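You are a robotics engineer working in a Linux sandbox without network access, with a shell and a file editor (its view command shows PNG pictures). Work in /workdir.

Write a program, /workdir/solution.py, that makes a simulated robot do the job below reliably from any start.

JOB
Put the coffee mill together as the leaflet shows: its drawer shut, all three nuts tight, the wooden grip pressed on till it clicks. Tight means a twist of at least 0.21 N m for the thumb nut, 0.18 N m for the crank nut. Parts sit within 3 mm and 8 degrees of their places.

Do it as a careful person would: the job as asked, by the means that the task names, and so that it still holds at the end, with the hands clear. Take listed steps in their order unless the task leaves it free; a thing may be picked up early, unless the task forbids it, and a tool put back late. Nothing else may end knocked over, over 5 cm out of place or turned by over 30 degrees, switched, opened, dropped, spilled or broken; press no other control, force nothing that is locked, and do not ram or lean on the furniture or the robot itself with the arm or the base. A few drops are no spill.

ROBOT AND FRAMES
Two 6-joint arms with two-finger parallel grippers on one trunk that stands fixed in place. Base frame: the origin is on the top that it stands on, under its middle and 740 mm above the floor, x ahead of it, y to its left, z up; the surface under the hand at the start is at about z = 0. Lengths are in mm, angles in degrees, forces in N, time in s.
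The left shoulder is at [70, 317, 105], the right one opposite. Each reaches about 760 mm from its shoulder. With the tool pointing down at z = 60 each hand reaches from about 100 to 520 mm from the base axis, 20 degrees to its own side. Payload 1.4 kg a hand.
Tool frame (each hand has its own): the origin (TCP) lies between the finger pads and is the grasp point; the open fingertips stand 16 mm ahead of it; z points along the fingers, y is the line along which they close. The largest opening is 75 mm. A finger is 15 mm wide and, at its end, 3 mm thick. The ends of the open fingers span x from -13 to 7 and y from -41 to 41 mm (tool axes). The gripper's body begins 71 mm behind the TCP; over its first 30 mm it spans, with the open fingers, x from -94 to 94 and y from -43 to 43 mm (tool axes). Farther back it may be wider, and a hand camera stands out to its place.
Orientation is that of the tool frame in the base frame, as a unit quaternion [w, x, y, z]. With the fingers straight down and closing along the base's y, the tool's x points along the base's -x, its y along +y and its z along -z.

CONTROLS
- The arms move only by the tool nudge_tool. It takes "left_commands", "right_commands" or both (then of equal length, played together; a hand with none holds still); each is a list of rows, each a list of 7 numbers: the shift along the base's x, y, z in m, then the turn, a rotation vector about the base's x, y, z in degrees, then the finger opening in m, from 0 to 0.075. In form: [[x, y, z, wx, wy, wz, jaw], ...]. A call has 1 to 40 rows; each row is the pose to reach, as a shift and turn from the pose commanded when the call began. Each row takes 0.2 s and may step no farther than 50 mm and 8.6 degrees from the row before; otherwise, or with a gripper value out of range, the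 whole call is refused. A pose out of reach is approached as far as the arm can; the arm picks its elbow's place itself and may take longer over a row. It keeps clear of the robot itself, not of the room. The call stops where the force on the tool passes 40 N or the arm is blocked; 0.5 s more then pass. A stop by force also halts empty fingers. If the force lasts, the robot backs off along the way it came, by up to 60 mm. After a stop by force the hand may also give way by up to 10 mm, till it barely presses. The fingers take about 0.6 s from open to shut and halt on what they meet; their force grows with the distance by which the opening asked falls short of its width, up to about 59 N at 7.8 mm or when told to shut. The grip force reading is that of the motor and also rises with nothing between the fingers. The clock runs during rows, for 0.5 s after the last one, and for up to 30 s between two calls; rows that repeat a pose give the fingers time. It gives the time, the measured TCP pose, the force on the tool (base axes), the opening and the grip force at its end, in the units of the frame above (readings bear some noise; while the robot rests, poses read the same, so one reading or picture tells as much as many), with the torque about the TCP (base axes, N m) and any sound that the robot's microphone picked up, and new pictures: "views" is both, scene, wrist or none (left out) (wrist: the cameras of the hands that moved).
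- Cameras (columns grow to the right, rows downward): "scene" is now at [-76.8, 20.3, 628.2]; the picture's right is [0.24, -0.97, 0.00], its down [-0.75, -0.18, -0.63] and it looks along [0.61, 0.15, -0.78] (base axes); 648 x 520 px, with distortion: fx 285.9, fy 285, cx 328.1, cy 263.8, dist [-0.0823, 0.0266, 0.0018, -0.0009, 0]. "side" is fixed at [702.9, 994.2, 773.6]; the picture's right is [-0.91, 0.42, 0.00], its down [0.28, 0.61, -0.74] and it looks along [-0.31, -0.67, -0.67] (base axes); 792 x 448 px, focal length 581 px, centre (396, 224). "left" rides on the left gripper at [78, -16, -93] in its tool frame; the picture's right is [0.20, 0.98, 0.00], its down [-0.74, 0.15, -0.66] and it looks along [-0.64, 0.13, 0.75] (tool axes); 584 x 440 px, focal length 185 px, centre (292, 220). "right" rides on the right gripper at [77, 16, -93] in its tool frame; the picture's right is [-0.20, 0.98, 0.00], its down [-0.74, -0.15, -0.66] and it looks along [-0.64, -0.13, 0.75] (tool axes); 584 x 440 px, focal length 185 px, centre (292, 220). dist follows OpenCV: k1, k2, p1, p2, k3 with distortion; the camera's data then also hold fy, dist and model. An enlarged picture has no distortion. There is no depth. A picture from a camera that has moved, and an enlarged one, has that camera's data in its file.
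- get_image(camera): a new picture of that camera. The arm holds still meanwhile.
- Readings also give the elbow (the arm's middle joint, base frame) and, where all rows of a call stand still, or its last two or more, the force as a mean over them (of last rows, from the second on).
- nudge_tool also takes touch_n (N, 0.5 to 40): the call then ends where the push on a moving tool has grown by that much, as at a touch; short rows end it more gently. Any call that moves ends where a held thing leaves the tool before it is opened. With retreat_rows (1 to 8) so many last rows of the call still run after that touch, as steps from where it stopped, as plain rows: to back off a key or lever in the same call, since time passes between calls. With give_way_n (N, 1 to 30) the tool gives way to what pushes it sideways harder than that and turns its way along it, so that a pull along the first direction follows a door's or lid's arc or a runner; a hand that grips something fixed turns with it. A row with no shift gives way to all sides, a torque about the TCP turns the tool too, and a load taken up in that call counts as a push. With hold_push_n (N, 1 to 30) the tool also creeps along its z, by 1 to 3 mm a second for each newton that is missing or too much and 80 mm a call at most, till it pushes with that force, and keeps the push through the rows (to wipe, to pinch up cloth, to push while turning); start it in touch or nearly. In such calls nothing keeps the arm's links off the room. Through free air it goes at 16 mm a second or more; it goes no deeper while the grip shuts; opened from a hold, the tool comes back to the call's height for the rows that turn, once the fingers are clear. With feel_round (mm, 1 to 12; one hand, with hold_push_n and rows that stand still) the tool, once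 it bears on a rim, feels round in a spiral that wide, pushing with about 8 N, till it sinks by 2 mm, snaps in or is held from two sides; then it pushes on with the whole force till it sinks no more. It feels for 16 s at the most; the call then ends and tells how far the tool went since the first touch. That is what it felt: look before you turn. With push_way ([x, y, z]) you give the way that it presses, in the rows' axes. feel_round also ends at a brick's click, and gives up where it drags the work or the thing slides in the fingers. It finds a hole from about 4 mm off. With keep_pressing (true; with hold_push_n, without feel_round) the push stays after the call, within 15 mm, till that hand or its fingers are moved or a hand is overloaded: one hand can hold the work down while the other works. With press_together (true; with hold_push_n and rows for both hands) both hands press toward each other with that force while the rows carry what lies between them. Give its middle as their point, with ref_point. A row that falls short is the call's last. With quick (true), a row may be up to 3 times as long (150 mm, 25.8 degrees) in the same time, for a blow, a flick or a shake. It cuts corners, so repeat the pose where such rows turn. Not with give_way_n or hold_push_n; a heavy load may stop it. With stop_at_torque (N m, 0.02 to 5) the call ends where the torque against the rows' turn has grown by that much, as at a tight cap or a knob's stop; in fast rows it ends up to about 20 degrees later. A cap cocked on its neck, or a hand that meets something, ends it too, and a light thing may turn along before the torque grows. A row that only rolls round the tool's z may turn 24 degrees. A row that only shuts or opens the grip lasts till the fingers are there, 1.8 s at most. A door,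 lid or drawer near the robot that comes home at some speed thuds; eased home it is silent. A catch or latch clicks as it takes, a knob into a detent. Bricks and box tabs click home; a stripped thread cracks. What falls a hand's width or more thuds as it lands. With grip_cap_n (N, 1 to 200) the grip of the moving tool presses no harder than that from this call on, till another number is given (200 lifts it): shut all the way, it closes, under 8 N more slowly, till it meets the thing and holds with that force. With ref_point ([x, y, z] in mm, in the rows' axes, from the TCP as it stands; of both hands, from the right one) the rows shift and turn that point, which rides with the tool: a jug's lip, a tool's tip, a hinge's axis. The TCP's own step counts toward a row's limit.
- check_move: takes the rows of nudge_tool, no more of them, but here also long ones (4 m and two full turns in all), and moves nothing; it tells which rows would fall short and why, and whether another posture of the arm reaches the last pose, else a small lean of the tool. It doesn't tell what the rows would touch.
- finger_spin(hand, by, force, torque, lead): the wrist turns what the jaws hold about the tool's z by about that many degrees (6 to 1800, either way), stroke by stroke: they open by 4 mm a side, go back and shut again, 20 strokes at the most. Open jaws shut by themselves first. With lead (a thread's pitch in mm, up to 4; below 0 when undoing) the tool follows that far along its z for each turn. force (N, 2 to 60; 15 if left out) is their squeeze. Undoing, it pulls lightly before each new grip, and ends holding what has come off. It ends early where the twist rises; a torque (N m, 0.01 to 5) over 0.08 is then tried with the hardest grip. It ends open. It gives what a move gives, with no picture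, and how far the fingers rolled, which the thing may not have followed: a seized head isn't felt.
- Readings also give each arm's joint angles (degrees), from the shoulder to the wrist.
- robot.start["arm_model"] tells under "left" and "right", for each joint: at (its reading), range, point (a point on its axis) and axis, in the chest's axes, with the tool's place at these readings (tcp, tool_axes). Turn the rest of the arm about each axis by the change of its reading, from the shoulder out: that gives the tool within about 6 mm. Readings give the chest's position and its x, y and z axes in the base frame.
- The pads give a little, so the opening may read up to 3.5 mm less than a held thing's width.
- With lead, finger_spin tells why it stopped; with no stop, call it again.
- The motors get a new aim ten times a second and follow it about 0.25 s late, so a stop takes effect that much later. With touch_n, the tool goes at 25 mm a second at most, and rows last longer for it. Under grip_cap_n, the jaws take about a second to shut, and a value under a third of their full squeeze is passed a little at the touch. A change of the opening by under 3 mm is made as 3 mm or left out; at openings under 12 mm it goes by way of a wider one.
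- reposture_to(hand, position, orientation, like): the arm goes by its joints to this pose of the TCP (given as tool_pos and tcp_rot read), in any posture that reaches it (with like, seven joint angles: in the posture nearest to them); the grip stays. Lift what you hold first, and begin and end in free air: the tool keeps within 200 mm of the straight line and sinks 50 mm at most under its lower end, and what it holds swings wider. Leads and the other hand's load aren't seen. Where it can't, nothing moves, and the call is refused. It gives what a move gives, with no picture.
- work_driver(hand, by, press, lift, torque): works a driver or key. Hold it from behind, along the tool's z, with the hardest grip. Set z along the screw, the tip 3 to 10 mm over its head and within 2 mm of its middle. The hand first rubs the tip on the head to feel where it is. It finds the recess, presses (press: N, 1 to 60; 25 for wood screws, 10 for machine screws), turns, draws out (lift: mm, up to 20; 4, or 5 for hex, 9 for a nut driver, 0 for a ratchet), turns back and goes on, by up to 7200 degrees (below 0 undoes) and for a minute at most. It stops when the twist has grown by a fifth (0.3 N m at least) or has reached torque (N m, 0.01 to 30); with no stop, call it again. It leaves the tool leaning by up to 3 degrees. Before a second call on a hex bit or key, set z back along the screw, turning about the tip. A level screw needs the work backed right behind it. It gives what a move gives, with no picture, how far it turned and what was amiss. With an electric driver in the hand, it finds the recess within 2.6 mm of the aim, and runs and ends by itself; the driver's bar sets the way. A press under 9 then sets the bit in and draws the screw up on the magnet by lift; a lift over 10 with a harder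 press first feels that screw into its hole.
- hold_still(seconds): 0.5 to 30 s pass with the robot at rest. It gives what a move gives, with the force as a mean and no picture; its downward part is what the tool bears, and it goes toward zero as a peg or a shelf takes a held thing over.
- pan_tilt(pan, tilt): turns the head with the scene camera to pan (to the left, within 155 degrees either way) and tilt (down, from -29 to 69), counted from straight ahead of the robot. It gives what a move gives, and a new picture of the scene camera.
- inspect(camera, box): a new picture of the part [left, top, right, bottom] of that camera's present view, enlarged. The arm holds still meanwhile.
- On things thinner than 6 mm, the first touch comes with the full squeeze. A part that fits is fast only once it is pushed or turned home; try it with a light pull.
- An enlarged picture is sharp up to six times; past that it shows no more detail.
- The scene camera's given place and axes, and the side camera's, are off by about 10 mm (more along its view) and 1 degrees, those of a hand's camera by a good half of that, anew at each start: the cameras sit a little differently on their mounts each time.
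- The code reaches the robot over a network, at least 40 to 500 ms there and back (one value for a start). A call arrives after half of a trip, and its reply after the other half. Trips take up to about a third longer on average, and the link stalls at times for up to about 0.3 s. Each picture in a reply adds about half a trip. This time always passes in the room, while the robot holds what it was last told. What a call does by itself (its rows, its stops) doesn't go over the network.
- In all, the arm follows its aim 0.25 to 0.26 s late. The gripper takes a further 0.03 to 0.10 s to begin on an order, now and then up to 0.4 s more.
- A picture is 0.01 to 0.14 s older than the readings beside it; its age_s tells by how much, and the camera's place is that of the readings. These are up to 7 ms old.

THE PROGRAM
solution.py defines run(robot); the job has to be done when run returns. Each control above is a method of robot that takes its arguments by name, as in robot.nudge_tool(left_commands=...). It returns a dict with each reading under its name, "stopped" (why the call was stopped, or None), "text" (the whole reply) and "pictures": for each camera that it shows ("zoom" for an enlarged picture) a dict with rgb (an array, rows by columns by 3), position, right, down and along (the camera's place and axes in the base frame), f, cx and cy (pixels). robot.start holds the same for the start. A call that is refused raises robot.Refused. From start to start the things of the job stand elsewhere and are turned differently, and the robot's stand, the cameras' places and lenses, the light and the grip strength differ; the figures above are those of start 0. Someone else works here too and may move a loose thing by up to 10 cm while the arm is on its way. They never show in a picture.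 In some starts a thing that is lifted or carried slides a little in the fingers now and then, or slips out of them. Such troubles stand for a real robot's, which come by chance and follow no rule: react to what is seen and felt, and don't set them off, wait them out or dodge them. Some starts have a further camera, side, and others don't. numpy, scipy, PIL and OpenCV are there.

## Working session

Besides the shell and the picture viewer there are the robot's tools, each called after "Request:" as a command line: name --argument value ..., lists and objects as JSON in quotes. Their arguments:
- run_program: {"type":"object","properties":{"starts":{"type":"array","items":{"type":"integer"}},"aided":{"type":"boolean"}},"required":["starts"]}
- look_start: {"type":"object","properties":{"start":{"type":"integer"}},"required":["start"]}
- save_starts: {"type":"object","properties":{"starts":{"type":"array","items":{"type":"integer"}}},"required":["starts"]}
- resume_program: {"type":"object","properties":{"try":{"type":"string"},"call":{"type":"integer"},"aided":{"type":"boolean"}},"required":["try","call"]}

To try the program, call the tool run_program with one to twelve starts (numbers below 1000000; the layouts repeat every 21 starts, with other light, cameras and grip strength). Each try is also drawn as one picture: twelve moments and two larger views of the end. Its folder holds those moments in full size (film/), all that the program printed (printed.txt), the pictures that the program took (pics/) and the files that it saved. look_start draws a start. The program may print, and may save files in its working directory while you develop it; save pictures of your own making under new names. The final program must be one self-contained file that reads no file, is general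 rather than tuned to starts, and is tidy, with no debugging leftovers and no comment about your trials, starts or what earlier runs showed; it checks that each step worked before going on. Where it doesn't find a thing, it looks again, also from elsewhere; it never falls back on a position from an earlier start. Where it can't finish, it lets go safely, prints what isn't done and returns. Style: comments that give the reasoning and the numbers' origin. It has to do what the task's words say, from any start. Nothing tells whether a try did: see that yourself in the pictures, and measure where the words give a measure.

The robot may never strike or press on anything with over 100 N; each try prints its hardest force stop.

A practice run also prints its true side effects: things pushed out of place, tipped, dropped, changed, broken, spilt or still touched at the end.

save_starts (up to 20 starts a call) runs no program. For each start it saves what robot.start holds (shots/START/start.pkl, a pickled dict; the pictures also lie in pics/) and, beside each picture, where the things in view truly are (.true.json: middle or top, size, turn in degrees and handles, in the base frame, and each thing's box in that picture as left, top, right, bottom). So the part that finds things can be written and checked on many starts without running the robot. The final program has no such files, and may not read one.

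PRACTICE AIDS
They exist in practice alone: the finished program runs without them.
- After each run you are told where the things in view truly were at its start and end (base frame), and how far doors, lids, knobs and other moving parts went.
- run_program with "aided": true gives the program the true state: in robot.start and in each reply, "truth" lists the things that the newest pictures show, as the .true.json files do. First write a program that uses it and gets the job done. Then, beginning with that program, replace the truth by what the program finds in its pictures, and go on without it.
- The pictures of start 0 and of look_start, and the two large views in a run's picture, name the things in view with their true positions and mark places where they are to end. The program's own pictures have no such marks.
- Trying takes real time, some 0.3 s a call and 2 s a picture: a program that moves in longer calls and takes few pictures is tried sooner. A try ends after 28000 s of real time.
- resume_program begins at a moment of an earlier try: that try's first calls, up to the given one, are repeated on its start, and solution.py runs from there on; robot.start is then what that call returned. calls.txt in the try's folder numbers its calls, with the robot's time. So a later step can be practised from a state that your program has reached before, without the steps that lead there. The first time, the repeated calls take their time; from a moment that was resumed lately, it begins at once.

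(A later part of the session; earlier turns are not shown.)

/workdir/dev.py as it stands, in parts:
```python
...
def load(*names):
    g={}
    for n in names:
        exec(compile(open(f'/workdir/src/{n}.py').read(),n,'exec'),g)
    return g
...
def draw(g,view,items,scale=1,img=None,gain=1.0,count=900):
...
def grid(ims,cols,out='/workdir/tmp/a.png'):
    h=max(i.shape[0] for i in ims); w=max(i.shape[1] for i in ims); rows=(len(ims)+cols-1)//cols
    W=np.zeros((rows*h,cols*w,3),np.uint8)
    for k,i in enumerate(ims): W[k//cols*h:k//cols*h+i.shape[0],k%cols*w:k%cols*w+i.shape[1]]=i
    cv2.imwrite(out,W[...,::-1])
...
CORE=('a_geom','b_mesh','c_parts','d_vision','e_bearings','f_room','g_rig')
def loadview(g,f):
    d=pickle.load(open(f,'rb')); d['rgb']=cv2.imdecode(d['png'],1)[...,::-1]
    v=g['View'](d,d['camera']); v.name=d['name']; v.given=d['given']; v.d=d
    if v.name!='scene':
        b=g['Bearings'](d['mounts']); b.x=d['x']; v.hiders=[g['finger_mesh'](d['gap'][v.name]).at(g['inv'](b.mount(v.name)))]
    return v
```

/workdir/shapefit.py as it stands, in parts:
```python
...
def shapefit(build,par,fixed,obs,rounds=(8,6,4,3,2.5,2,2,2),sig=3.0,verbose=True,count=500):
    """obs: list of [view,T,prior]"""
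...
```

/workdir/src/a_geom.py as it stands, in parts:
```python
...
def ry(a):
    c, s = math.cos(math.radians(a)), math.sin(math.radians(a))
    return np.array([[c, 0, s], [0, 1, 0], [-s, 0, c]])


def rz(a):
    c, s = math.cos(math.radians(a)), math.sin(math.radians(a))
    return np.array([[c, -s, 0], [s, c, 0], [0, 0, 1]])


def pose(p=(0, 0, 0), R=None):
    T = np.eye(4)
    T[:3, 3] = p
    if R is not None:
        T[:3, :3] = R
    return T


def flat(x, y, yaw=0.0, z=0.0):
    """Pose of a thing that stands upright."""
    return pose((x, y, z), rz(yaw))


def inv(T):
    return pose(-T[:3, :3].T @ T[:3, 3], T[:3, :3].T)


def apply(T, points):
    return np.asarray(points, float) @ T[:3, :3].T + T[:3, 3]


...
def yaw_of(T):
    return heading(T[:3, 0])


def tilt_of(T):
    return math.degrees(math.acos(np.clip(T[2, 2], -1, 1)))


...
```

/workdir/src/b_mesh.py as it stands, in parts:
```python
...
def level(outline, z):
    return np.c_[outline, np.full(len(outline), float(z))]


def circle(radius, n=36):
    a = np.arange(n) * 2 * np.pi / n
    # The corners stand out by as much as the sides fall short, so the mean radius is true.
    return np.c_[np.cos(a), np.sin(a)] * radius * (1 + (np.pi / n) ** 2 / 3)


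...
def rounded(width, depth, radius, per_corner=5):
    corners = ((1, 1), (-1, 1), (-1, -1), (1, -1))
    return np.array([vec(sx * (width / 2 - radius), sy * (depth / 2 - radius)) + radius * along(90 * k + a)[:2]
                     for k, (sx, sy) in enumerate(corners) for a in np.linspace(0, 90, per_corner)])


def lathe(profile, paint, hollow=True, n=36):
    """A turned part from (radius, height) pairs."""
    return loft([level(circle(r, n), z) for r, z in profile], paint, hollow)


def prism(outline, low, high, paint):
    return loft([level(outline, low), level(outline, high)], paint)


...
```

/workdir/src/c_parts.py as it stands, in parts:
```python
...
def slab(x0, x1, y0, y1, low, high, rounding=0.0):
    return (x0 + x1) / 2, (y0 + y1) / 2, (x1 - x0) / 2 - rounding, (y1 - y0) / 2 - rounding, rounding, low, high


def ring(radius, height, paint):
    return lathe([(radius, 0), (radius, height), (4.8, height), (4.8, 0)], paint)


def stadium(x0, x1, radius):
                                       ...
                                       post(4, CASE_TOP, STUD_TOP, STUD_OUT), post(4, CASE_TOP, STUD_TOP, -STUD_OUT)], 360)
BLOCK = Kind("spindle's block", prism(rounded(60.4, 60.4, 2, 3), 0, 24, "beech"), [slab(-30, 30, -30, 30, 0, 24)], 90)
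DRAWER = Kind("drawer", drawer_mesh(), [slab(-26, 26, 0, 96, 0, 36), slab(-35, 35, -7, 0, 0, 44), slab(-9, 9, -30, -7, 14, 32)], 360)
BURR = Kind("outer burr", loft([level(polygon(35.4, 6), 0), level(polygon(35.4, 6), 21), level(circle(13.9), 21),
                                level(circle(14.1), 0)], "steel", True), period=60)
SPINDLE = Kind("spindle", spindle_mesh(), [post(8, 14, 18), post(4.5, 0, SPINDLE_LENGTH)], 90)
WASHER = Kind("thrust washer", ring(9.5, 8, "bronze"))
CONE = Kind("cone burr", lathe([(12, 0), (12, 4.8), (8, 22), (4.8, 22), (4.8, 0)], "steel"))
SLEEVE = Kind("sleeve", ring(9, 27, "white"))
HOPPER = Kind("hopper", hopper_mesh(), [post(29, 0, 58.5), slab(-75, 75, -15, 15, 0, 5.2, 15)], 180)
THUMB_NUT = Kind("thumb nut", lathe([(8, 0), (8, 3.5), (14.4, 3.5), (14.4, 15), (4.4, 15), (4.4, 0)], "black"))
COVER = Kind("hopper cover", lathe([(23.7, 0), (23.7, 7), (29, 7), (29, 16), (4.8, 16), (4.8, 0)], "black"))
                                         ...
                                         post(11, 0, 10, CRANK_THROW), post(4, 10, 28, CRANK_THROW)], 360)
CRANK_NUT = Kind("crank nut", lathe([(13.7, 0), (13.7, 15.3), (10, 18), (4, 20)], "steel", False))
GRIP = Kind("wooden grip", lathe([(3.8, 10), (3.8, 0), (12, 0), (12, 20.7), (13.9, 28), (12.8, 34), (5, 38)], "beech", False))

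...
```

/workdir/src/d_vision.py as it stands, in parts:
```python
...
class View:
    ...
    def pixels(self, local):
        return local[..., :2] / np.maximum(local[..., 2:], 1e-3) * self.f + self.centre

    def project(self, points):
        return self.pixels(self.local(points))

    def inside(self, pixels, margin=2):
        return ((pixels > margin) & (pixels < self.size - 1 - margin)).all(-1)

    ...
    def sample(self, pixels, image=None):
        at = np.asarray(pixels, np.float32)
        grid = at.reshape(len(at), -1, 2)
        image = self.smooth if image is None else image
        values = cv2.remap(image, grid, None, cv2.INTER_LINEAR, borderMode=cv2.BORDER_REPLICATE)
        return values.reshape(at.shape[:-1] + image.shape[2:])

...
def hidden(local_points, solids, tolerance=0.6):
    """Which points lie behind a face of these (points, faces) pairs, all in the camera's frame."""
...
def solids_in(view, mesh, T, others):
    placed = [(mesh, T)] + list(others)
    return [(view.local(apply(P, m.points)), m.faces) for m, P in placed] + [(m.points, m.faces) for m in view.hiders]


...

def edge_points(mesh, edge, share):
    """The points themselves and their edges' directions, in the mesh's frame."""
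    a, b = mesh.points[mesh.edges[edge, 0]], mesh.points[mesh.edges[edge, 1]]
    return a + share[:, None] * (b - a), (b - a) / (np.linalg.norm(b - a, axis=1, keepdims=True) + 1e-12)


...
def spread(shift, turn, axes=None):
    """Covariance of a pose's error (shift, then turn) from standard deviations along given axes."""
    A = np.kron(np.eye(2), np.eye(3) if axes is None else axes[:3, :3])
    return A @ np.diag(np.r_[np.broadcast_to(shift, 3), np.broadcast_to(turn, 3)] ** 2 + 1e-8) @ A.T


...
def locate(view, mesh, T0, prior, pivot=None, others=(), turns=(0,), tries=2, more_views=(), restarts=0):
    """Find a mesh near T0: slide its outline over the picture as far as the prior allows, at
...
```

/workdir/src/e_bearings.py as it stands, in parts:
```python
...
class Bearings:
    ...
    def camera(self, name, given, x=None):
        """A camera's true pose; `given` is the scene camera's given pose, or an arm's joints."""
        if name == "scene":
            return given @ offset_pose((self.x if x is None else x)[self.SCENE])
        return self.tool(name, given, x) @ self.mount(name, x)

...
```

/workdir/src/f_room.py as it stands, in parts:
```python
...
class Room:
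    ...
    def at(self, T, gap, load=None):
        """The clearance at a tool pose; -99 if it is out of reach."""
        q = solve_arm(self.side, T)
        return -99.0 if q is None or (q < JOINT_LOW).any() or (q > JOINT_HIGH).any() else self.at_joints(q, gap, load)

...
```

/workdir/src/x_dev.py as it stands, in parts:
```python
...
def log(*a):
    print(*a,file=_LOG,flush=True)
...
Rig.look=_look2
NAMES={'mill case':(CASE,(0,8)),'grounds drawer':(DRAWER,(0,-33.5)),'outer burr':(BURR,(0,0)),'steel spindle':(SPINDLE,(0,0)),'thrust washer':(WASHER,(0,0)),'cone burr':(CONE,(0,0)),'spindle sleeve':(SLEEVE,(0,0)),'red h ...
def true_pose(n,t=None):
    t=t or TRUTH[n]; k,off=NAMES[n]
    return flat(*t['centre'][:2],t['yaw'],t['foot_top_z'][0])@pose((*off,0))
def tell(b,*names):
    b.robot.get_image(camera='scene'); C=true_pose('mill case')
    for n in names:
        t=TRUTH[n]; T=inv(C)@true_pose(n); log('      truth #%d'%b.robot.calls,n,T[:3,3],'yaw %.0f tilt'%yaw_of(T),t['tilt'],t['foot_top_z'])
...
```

```bash
cd /workdir; cat > tmp/v1.py <<'E'
from dev import *
names=['outer burr','steel spindle','thrust washer','cone burr','spindle sleeve','hopper cover','notched grind ring','lock ring','crank arm','thumb nut','crank nut','wooden crank grip']
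ims=[]
for s in range(21,32):
    idx,TR,x=pickle.load(open(f'runs/027_start{s}/idx.pkl','rb'))
    for n in names:
        if n not in idx: ims.append(np.zeros((110,130,3),np.uint8)); continue
        d=pickle.load(open(f'runs/027_start{s}/v{idx[n][0]:03d}.pkl','rb')); im=cv2.imdecode(d['png'],1)[...,::-1]
        l=(np.array(TR[n]['centre'])-d['camera'][:3,3])@d['camera'][:3,:3]; u,v=(l[:2]/l[2]*d['f']+(d['cx'],d['cy']))
        k=2 if n in('steel spindle','crank arm') else 1
        c=cv2.getRectSubPix(np.ascontiguousarray(im),(130*k,110*k),(float(u),float(v))); ims.append(cv2.resize(c,(130,110),interpolation=cv2.INTER_AREA))
grid(ims,12)
E
./py tmp/v1.py; grep -h "sight_case" runs/027_start2[1-4]/log.txt | cut -c1-120
```

```text
    sight_case v10 #18 ['scene'] 0.52 n426 s0.2 [-0.03 -0.07  0.25 -0.08  0.02 -0.07]
    sight_case v10 #18 ['scene'] 0.75 n455 s0.1 [ 0.1   0.04 -0.12  0.02 -0.03  0.01]
    sight_case v26 #35 ['left'] 0.71 n477 s0.2 [ 0.78 -0.56 -0.21 -0.   -0.05 -0.04]
    sight_case v29 #39 ['left'] 0.75 n417 s2.6 [-0.38  1.53 -1.07  0.08 -0.11  0.07]
    sight_case v10 #18 ['scene'] 0.75 n406 s0.0 [ 0.11  0.01  0.12 -0.01 -0.01 -0.01]
    sight_case v26 #35 ['left'] 0.71 n485 s0.2 [ 0.29 -0.33  0.12 -0.07  0.01 -0.05]
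    sight_case v29 #39 ['left'] 0.73 n445 s1.5 [ 0.3   1.1   0.94 -0.08 -0.03  0.05]
    sight_case v10 #18 ['scene'] 0.78 n440 s0.1 [-0.34  0.24  0.04  0.01  0.05 -0.02]
    sight_case v26 #35 ['left'] 0.77 n446 s0.2 [-0.19 -0.02 -0.1   0.06 -0.02  0.03]
```

View /workdir/tmp/a.png

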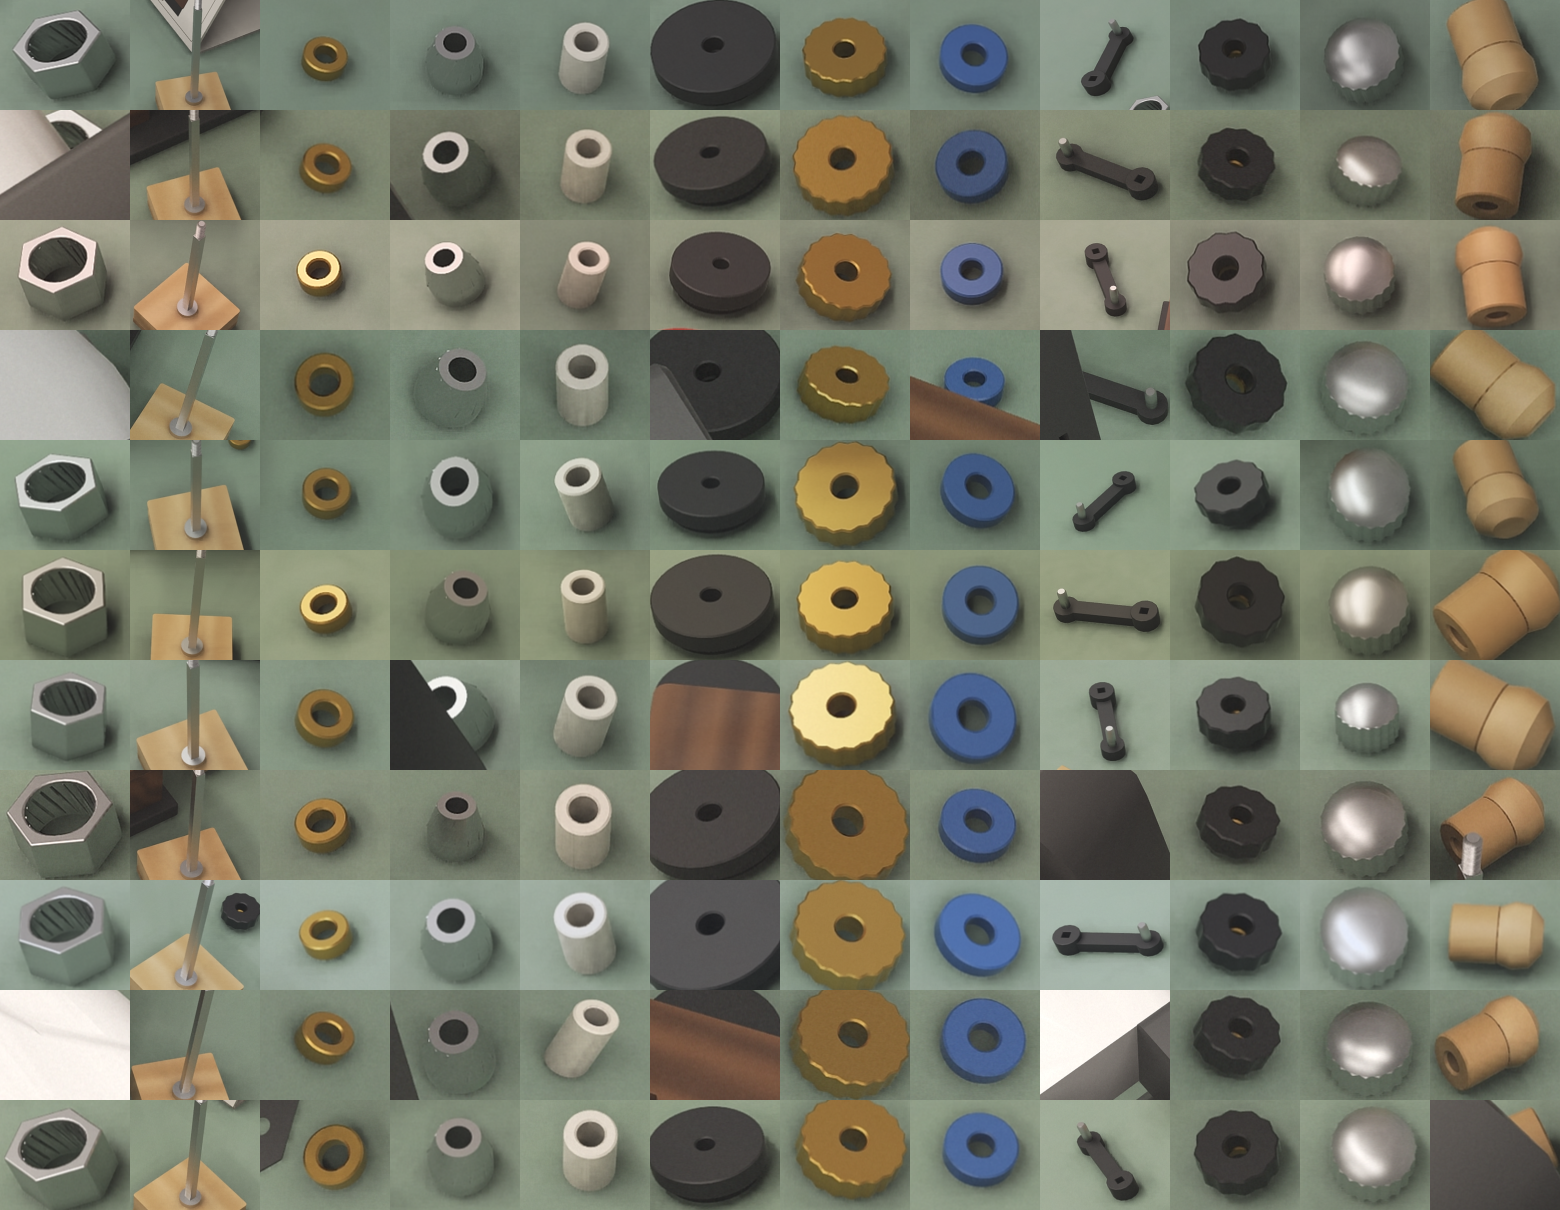

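```bash
cd /workdir; cat > tmp/v2.py <<'E'
from dev import *
ims=[]
for s in (21,23,25,30):
    idx,TR,x=pickle.load(open(f'runs/027_start{s}/idx.pkl','rb'))
    for k in idx['whole']+idx.get('mill leaflet',idx['first'])+idx['hand'][:1]+idx['hand'][-1:]:
        d=pickle.load(open(f'runs/027_start{s}/v{k:03d}.pkl','rb')); im=cv2.imdecode(d['png'],1)[...,::-1]
        ims.append(cv2.resize(im,None,fx=0.68,fy=0.68,interpolation=cv2.INTER_AREA))
    print(TR.get('mill leaflet'),d['f'])
grid(ims,4)
E
./py tmp/v2.py
```

```text
None 185.3
None 185.3
None 185.3
None 185.3
```

View /workdir/tmp/a.png

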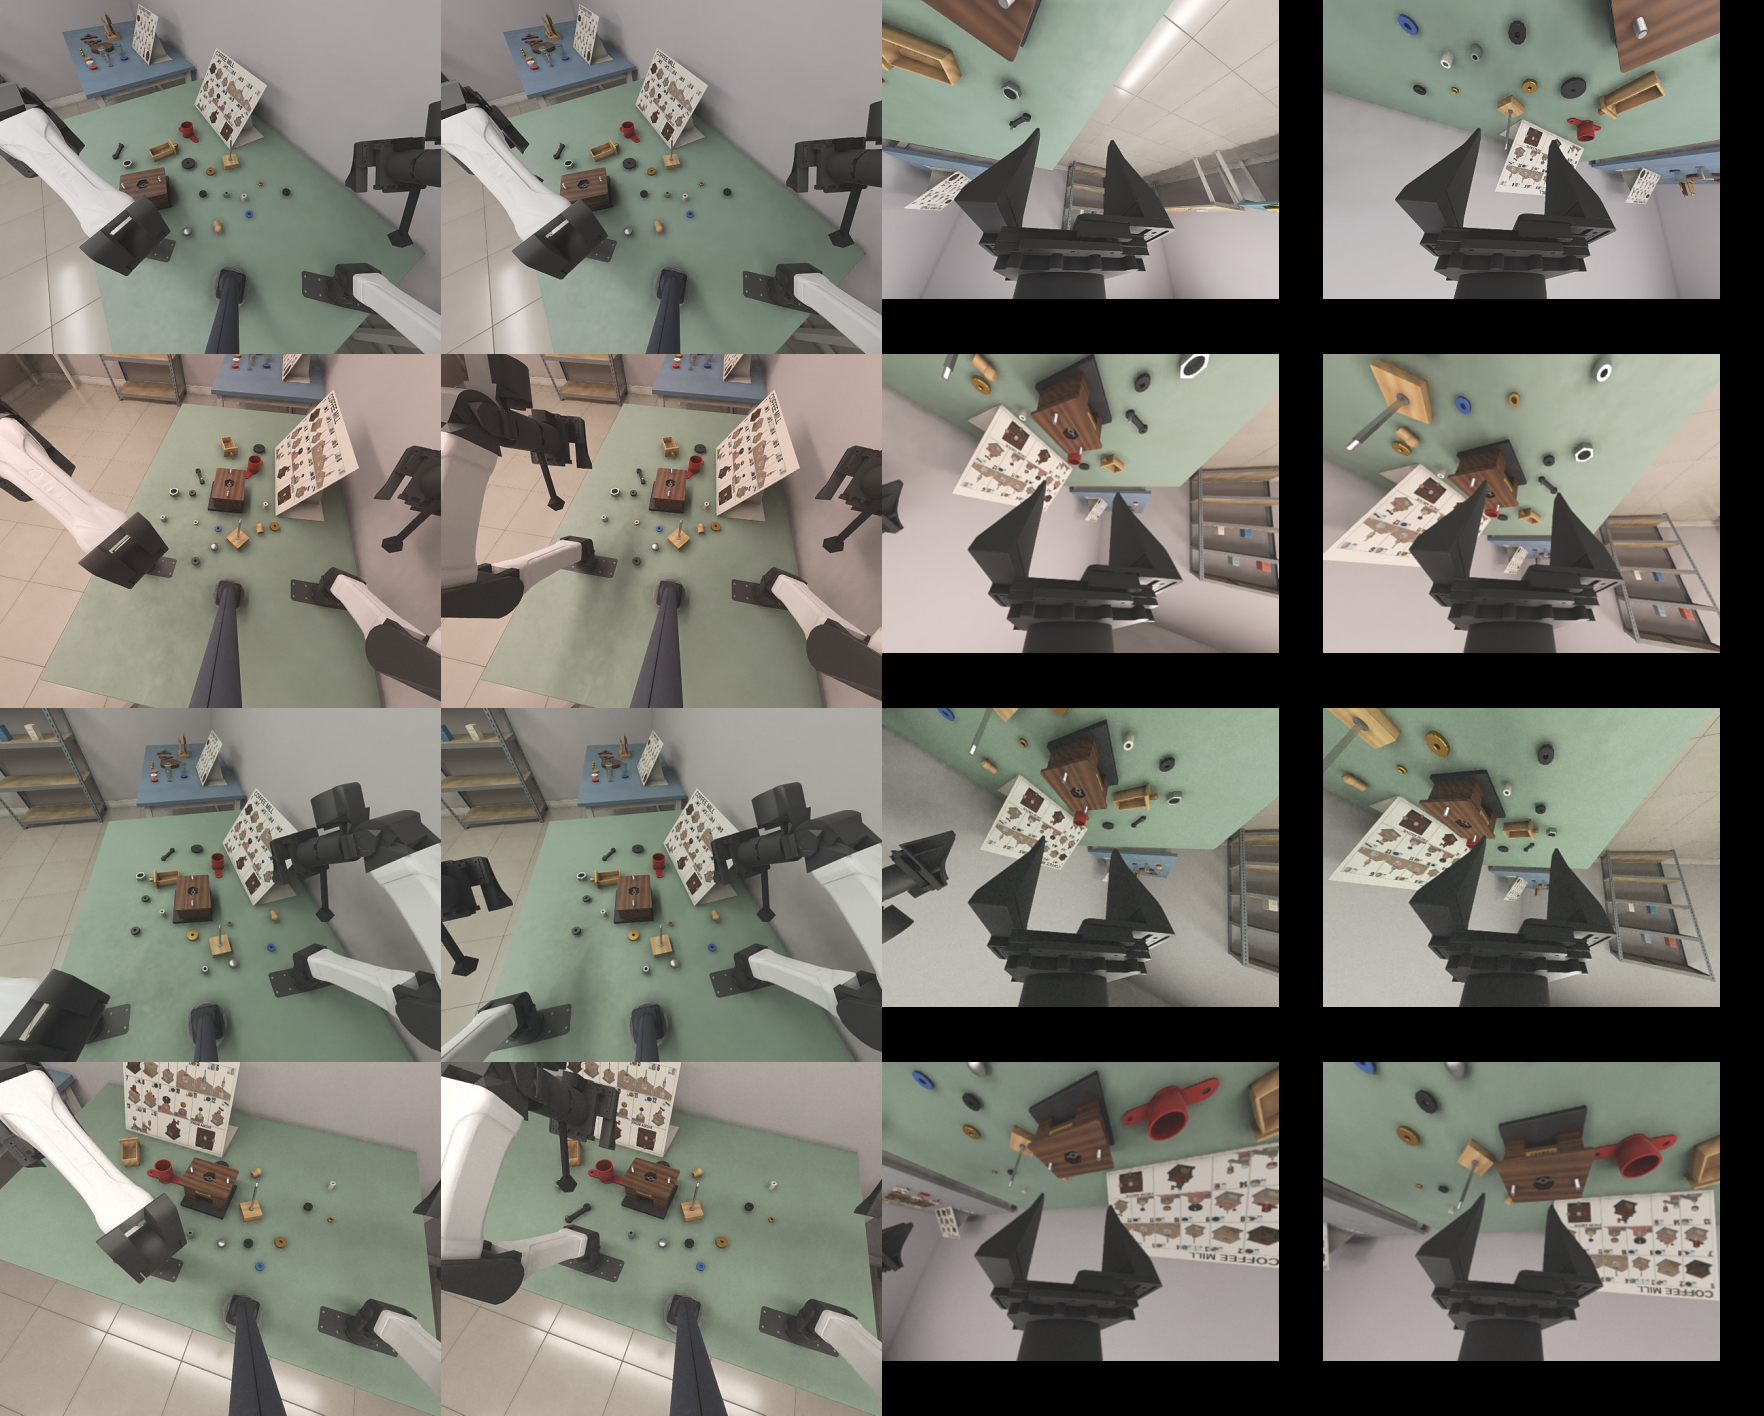

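```bash
cd /workdir; cat shapefit.py; cat > tmp/v3.py <<'E'
from dev import *
def im(f): return cv2.imdecode(pickle.load(open(f,'rb'))['png'],1)[...,::-1]
ims=[im('runs/024_start13/v000.pkl'),im('runs/024_start13/v001.pkl'),im('runs/025_start13/v002.pkl'),im('runs/025_start13/v003.pkl')]
for s in (23,30):
    idx,TR,x=pickle.load(open(f'runs/027_start{s}/idx.pkl','rb')); ims.append(im(f'runs/027_start{s}/v{idx["tiles"][2 if s==23 else 0]:03d}.pkl'))
grid(ims,3)
E
./py tmp/v3.py
```

```text
from dev import *
g=load('a_geom','b_mesh','d_vision'); globals().update(g)
def shapefit(build,par,fixed,obs,rounds=(8,6,4,3,2.5,2,2,2),sig=3.0,verbose=True,count=500):
    """obs: list of [view,T,prior]"""
    par=dict(par); names=[k for k in par if k not in fixed]; p0=np.array([par[k] for k in names],float)
    steps=[np.zeros(6) for o in obs]; T0=[o[1].copy() for o in obs]
    for reach in rounds:
        m=build(**par); D=[]
        for k in names:
            q=dict(par); q[k]+=0.01; D.append((build(**q).points-m.points)/0.01)
        D=np.array(D).reshape(len(names),-1,3)
        n=len(names); blocks=[]
        for i,(v,T,prior) in enumerate(obs):
            e,s=outline(v,m,T,(),count)
            if len(e)<10: blocks.append(None); continue
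            P,d=edge_points(m,e,s); at,nr=drawn_at(v,T,P,d); miss,clear=nearest_edges(v,at,nr,reach)
            J=np.einsum('nk,nkj->nj',nr,motion_rows(v,apply(T,P),T[:3,3]))
            dP=D[:,m.edges[e,0]]*(1-s)[None,:,None]+D[:,m.edges[e,1]]*s[None,:,None]
            Js=np.einsum('nj,knj->nk',J[:,:3],dP@T[:3,:3].T)
            blocks.append((J,Js,miss,clear))
        x=np.zeros(n+6*len(obs)); cur=np.array([par[k] for k in names],float)
        for it in range(4):
            A=np.zeros((len(x),len(x))); b=np.zeros(len(x)); A[:n,:n]=np.eye(n)/sig**2; b[:n]=(p0-cur)/sig**2; cov=[]
            for i,bl in enumerate(blocks):
                sl=slice(n+6*i,n+6*i+6); S=np.linalg.inv(obs[i][2]); A[sl,sl]+=S; b[sl]-=S@steps[i]
                if bl is None: continue
                J,Js,miss,clear=bl; left=miss-J@x[sl]-Js@x[:n]; w=clear/(1+(left/(0.3*reach))**2)**2
                cov.append(np.mean(clear*np.exp(-.5*(left/1.2)**2)))
                idx=np.r_[np.arange(n),np.arange(n+6*i,n+6*i+6)]; JJ=np.c_[Js,J]
                A[np.ix_(idx,idx)]+=JJ.T@(JJ*w[:,None]); b[idx]+=JJ.T@(w*miss)
            x=np.linalg.solve(A,b)
        for k,d in zip(names,x): par[k]+=d
        for i,o in enumerate(obs):
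            steps[i]+=x[n+6*i:n+6*i+6]; o[1]=stepped(T0[i],steps[i],T0[i][:3,3])
    sd=np.sqrt(np.diag(np.linalg.inv(A)))[:n]
    if verbose: print(' '.join('%s=%.2f%s'%(k,par[k],'?' if s>0.4 else '') for k,s in zip(names,sd)),'| cover',np.round(np.percentile(cov,[0,50,100]),2))
    return par
```

View /workdir/tmp/a.png

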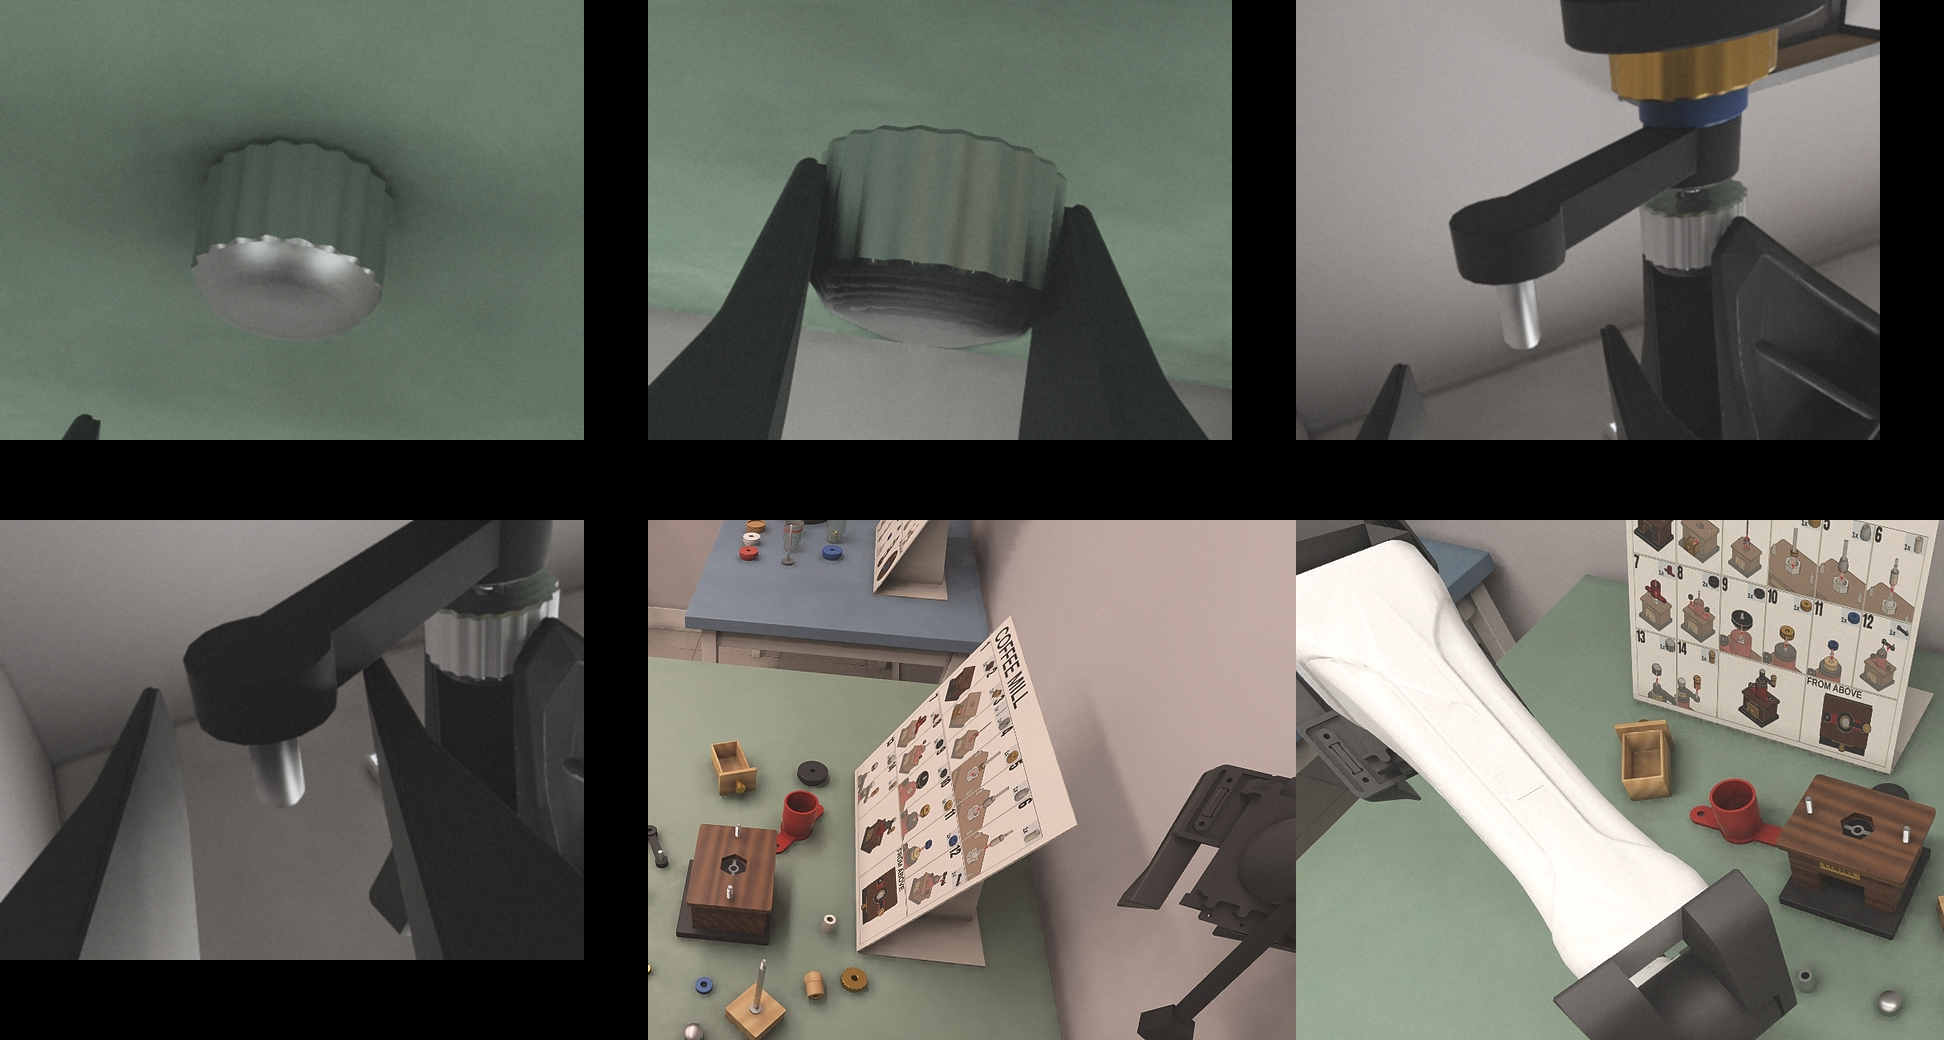

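```bash
cd /workdir; cat > tmp/sf.py <<'E'
from shapefit import *
G=load(*CORE); 
def obs_of(name,yaw=False,lying=False):
    out=[]
    for s in range(21,32):
        idx,TR,x=pickle.load(open(f'runs/027_start{s}/idx.pkl','rb'))
        if name not in idx: continue
        v=loadview(G,f'runs/027_start{s}/v{idx[name][0]:03d}.pkl'); t=TR[name]
        out.append([v,flat(*t['centre'][:2],t['yaw']),t])
    return out
def init(obs,mesh,least,lying=False):
    out=[]
    for v,T,t in obs:
        prior=spread((4,4,0.5),(0.2,0.2,3 if not lying else 10))
        if lying:
            fs=[locate(v,mesh,pose((*T[:2,3],12.7),rz(a)@ry(86))@pose((0,0,-19)),prior,tries=2) for a in range(0,360,20)]; f=max(fs,key=lambda f:f.cover)
        else: f=locate(v,mesh,T,prior,tries=4,restarts=4)
        print('%.2f'%f.cover,end=' ')
        if f.cover>least: out.append([v,f.T,spread((2,2,0.3),(0.2,0.2,3) if not lying else (2,2,3))])
    print(); return out
def hand(f,T):
    v=loadview(G,f); return v
def show(obs,mesh,ims):
    for v,T,_ in obs[:4]:
        im=draw(g,v,[(mesh,T)],2,count=200); c=v.project(apply(T,mesh.points.mean(0)))*2; ims.append(cv2.getRectSubPix(im,(260,240),(float(c[0]),float(c[1]))))
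ims=[]
def nut(r=13.5,h=14,r1=12.4,r2=10.8,h2=17,r3=7,h3=19.3,top=20): return lathe([(r,0),(r,h),(r1,h+1.2),(r2,h2),(r3,h3),(2,top)],['mirror']+['steel']*5,False)
o=init(obs_of('crank nut'),nut(),0.25); p=shapefit(nut,dict(r=13.5,h=14,r1=12.4,r2=10.8,h2=17,r3=7,h3=19.3,top=20),['top','h2','h3'],o); show(o,nut(**p),ims)
def cone(r=12,h=4.8,r1=8,top=22,b=4.8): return lathe([(r,0),(r,h),(r1,top),(b,top),(b,0)],'steel')
o=init(obs_of('cone burr'),cone(),0.3); p=shapefit(cone,dict(r=12,h=4.8,r1=8,top=22,b=4.8),['top'],o); show(o,cone(**p),ims)
def grip(b=3.8,r=12,r1=12,h1=20.7,r2=13.9,h2=28,r3=12.8,h3=33,r4=6,top=38): return lathe([(b,10),(b,0),(r,0),(r1,h1),(r2,h2),(r3,h3),(r4,top)],['beech']*3+['head']*4,False)
o=init(obs_of('wooden crank grip'),grip(),0.35,True); p=shapefit(grip,dict(b=3.8,r=12,r1=12,h1=20.7,r2=13.9,h2=28,r3=12.8,h3=33,r4=6,top=38),[],o); show(o,grip(**p),ims); print([round(tilt_of(x[1]),1) for x in o])
def thumb(r=13.8,l=3.5,h=15,b=4.4): return lathe([(8,0),(8,l),(r,l),(r,h),(b,h),(b,0)],'black')
o=init(obs_of('thumb nut'),thumb(),0.3); p=shapefit(thumb,dict(r=13.8,l=3.5,h=15,b=4.4),[],o); show(o,thumb(**p),ims)
def rg(r=9.5,h=8,b=4.8): return lathe([(r,0),(r,h),(b,h),(b,0)],'x')
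for n,r,h in(('thrust washer',9.5,8),('notched grind ring',18.2,12),('lock ring',13,8),('spindle sleeve',9,27)):
    o=init(obs_of(n),rg(r,h),0.3); p=shapefit(rg,dict(r=r,h=h,b=4.8),[],o)
    if r>9.2 and r<19 and r!=13: show(o,rg(**p),ims)
def blk(w=60.4,h=25): return prism(rounded(w,w,2,3),0,h,'x')
o=init(obs_of('steel spindle'),blk(),0.3); p=shapefit(blk,dict(w=60.4,h=25),[],o)
grid(ims,8)
E
./py tmp/sf.py
```

```text
0.58 0.57 0.63 0.49 0.52 0.63 0.68 0.64 0.56 0.53 0.52 
r=13.79 h=12.45 r1=13.08 r2=10.17 r3=7.00? | cover [0.55 0.65 0.77]
0.66 0.68 0.74 0.63 0.74 0.63 0.42 0.65 0.70 0.62 0.67 
r=11.74 h=9.12 r1=8.02 b=4.63 | cover [0.49 0.72 0.82]
0.67 0.63 0.69 0.70 0.68 0.63 0.71 0.64 0.76 0.67 0.20 
b=2.24 r=11.94 r1=12.03 h1=20.14 r2=13.92 h2=26.05 r3=12.85 h3=33.07 r4=6.76 top=37.96 | cover [0.79 0.83 0.88]
[84.0, 84.4, 84.6, 85.0, 84.4, 84.1, 84.7, 84.4, 85.2, 84.7]
0.60 0.61 0.70 0.54 0.70 0.59 0.67 0.59 0.60 0.56 0.60 
r=14.50 l=4.76 h=13.52 b=4.49 | cover [0.64 0.68 0.81]
0.78 0.76 0.68 0.75 0.77 0.65 0.75 0.74 0.70 0.76 0.74 
r=9.54 h=6.66 b=4.83 | cover [0.63 0.82 0.89]
0.81 0.73 0.75 0.79 0.69 0.73 0.68 0.64 0.68 0.65 0.70 
r=18.54 h=10.84 b=4.87 | cover [0.59 0.74 0.9 ]
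0.75 0.74 0.76 0.70 0.72 0.75 0.73 0.75 0.76 0.77 0.73 
r=13.05 h=6.66 b=4.82 | cover [0.73 0.8  0.9 ]
0.86 0.85 0.83 0.86 0.81 0.80 0.84 0.87 0.83 0.87 0.87 
r=9.00 h=25.44 b=4.70 | cover [0.85 0.94 0.95]
0.83 0.85 0.88 0.86 0.83 0.86 0.85 0.85 0.86 0.83 0.85 
w=60.22 h=25.39 | cover [0.85 0.85 0.88]
```

View /workdir/tmp/a.png

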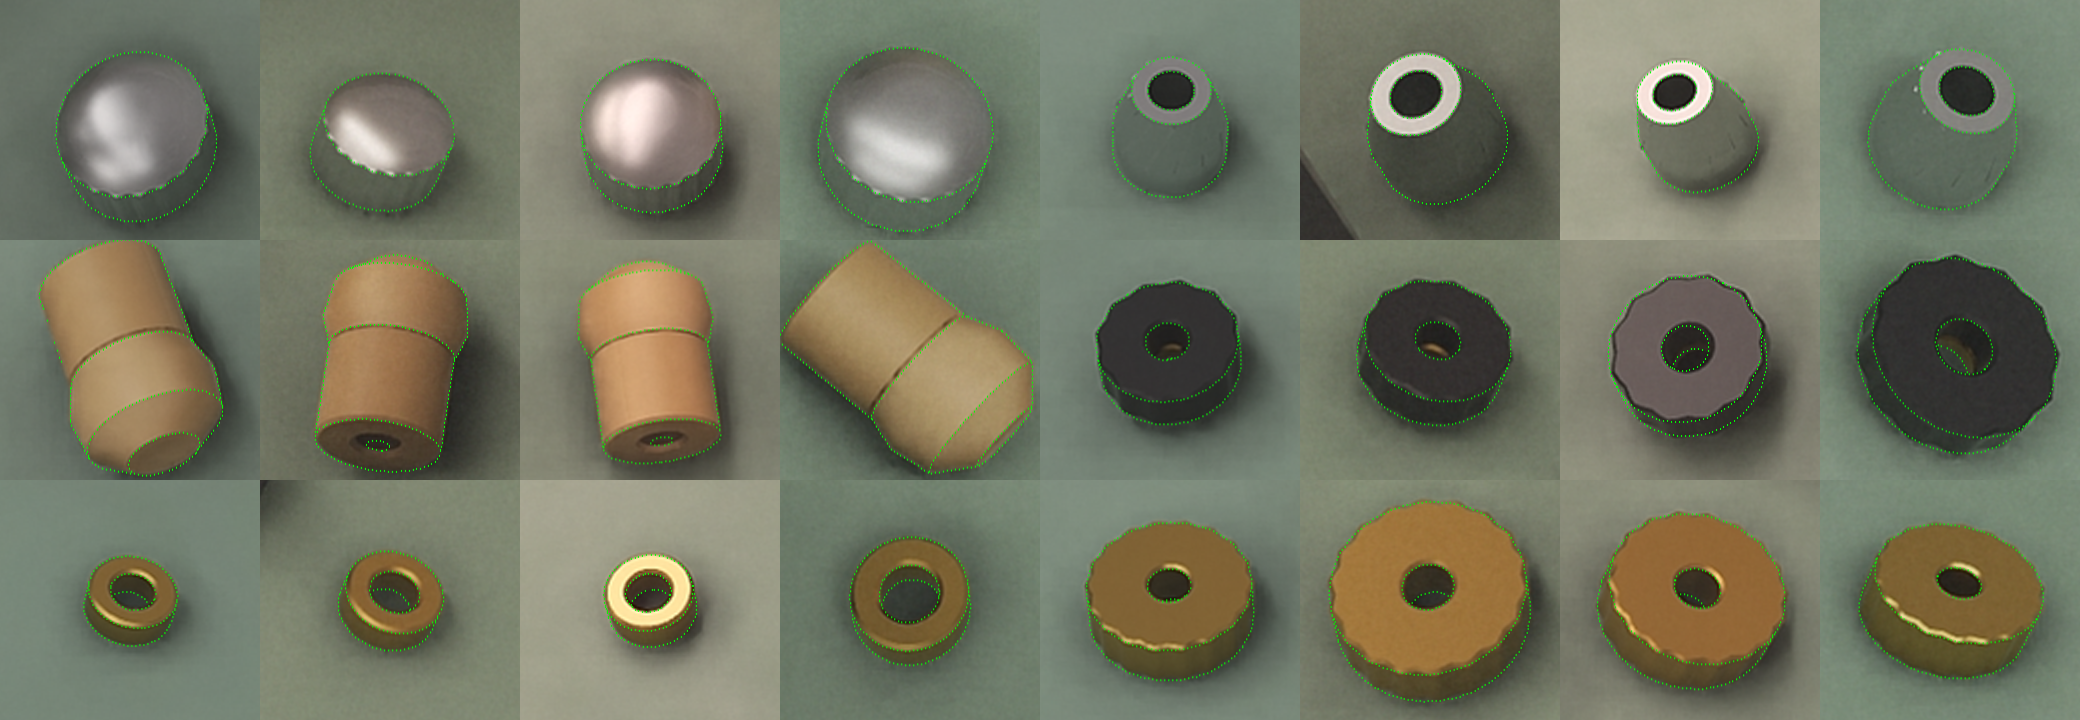

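```bash
cd /workdir; python3 - <<'E'
import re
s=open('src/c_parts.py').read()
s=s.replace('''def ring(radius, height, paint):
    return lathe([(radius, 0), (radius, height), (4.8, height), (4.8, 0)], paint)
''','''def ring(radius, height, paint):
    """Its edges are chamfered, so they show 0.65 mm inside its true height."""
    return lathe([(radius, 0.65), (radius, height - 0.65), (4.8, height - 0.65), (4.8, 0.65)], paint)
''')
s=s.replace('''lathe([(12, 0), (12, 4.8), (8, 22), (4.8, 22), (4.8, 0)], "steel"))''','''lathe([(11.9, 0), (11.8, 9), (8, 22), (4.65, 22), (4.65, 0)], ["mirror", "mirror", "steel", "mirror", "steel"]))''')
s=s.replace('''lathe([(8, 0), (8, 3.5), (14.4, 3.5), (14.4, 15), (4.4, 15), (4.4, 0)], "black"))''','''lathe([(8, 0), (8, 4.8), (14.4, 4.8), (14.4, 13.8), (4.4, 13.8), (4.4, 0)], ["brass"] + ["black"] * 5))''')
s=s.replace('''lathe([(13.7, 0), (13.7, 15.3), (10, 18), (4, 20)], "steel", False))''','''lathe([(13.7, 0.5), (13.7, 13), (13, 14.3), (10.2, 17.3), (7, 19.1), (2, 20)], ["mirror"] + ["steel"] * 4, False))''')
s=s.replace('''lathe([(3.8, 10), (3.8, 0), (12, 0), (12, 20.7), (13.9, 28), (12.8, 34), (5, 38)], "beech", False))''','''lathe([(4, 10), (4.5, 0), (12, 0), (12, 20.1), (13.9, 26), (12.9, 33), (6.8, 38)], ["black"] + ["beech"] * 2 + ["oak"] * 3, False))''')
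s=s.replace('''level(circle(14.1), 0)], "steel", True)''','''level(circle(14.1), 0)], ["mirror", "steel", "mirror", "steel"], True)''')
s=s.replace('prism(rounded(60.4, 60.4, 2, 3), 0, 24, "beech"), [slab(-30, 30, -30, 30, 0, 24)]','prism(rounded(60.2, 60.2, 2, 3), 0, 25.5, "beech"), [slab(-30, 30, -30, 30, 0, 26)]')
open('src/c_parts.py','w').write(s)
s=open('src/d_vision.py').read()
s=s.replace('''def edge_points(mesh, edge, share):''','''def patches(view, mesh, T, others=(), count=200):
    """Points spread evenly over the mesh as it shows: the points, their paints, and whether each is in sight."""
    corners = mesh.points[mesh.faces]
    toward = apply(inv(T), view.camera[:3, 3]) - corners[:, 0]
    shown = np.cumsum(np.maximum((toward * mesh.normals).sum(1), 0) * mesh.areas)
    face = np.searchsorted(shown, (np.arange(count) + 0.5) / count * shown[-1])
    points = np.einsum("nk,nkj->nj", np.random.default_rng(0).dirichlet((1, 1, 1), count), corners[face])
    own = ~hidden(view.local(apply(T, points)), solids_in(view, mesh, T, ())[:1])
    local = view.local(apply(T, points[own]))
    seen = (local[:, 2] > 12) & view.inside(view.pixels(local)) & ~hidden(local, solids_in(view, mesh, T, others)[1:])
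    return points[own], mesh.paints[face[own]], seen


def edge_points(mesh, edge, share):''')
open('src/d_vision.py','w').write(s)
E
cat > tmp/col.py <<'E'
from dev import *
G=load(*CORE); globals().update(G)
src=open('src/x_dev.py').read(); exec(src[src.index('NAMES='):src.index('def tell')])
from collections import defaultdict
S=defaultdict(list); tabs=[]
def logs(v): return np.log(cv2.GaussianBlur(v.rgb.astype(np.float32),(0,0),1.0)+6)
def table_of(v):
    P=np.array([(x,y,0) for x in range(100,600,20) for y in range(-200,300,20)]); at=v.project(P); ok=v.inside(at)&(v.local(P)[:,2]>50); c=v.sample(at[ok][:,None],logs(v))[:,0]
    gr=c[:,1]-(c[:,0]+c[:,2])/2; return np.median(c[gr>np.percentile(gr,40)],0)
for s in range(21,32):
    idx,TRUTH,x=pickle.load(open(f'runs/027_start{s}/idx.pkl','rb')); L=lambda k: loadview(G,f'runs/027_start{s}/v{k:03d}.pkl')
    tab=table_of(L(idx['first'][0])); print(s,np.exp(tab).round(),[np.exp(table_of(L(k))).round() for k in idx['whole']+idx['tiles'][2:3]+idx.get('hand',[])[:3]])
    for n,(k,off) in NAMES.items():
        key='case' if n=='mill case' else n
        if key not in idx: continue
        v=L(idx[key][0]); T=true_pose(n); m=k.mesh
        if k is SPINDLE: m=BLOCK.mesh; T=flat(*T[:2,3],yaw_of(T))
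        prior=spread((4,4,0.5),(0.2,0.2,3))
        if k is GRIP: f=max([locate(v,m,pose((*T[:2,3],12.7),rz(a)@ry(86))@pose((0,0,-19)),prior) for a in range(0,360,30)],key=lambda f:f.cover)
        else: f=locate(v,m,T,prior,tries=4)
        if f.cover<0.5: continue
        P,paints,seen=patches(v,m,f.T); l=logs(v); c=v.sample(v.project(apply(f.T,P))[:,None],l)[:,0]-tab
        for p in set(paints):
            if (paints==p).sum()>8: S[p+' '+n.split()[-1]].append(np.c_[c[:,0]-c[:,1],c[:,2]-c[:,1],c[:,1]][(paints==p)&seen])
        if k.radius<20 and k is not SPINDLE:
            c=v.sample(v.project(apply(flat(*T[:2,3]),level(circle(k.radius+22),0)))[:,None],l)[:,0]-tab; S['table'].append(np.c_[c[:,0]-c[:,1],c[:,2]-c[:,1],c[:,1]])
for k in sorted(S):
    c=np.vstack(S[k]); print('%-16s'%k,len(S[k]),*[np.percentile(c[:,i],[10,50,90]) for i in range(3)])
E
./py tmp/col.py
```

```text
Traceback (most recent call last):
  File "/workdir/tmp/col.py", line 12, in <module>
    tab=table_of(L(idx['first'][0])); print(s,np.exp(tab).round(),[np.exp(table_of(L(k))).round() for k in idx['whole']+idx['tiles'][2:3]+idx.get('hand',[])[:3]])
                                                                          ~~~~~~~~^^^^^^
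  File "/workdir/tmp/col.py", line 8, in table_of
    P=np.array([(x,y,0) for x in range(100,600,20) for y in range(-200,300,20)]); at=v.project(P); ok=v.inside(at)&(v.local(P)[:,2]>50); c=v.sample(at[ok][:,None],logs(v))[:,0]
                                                                                                                                           ~~~~~~~~^^^^^^^^^^^^^^^^^^^^^^^^
  File "d_vision", line 43, in sample
ValueError: cannot reshape array of size 0 into shape (0,newaxis,2)
```

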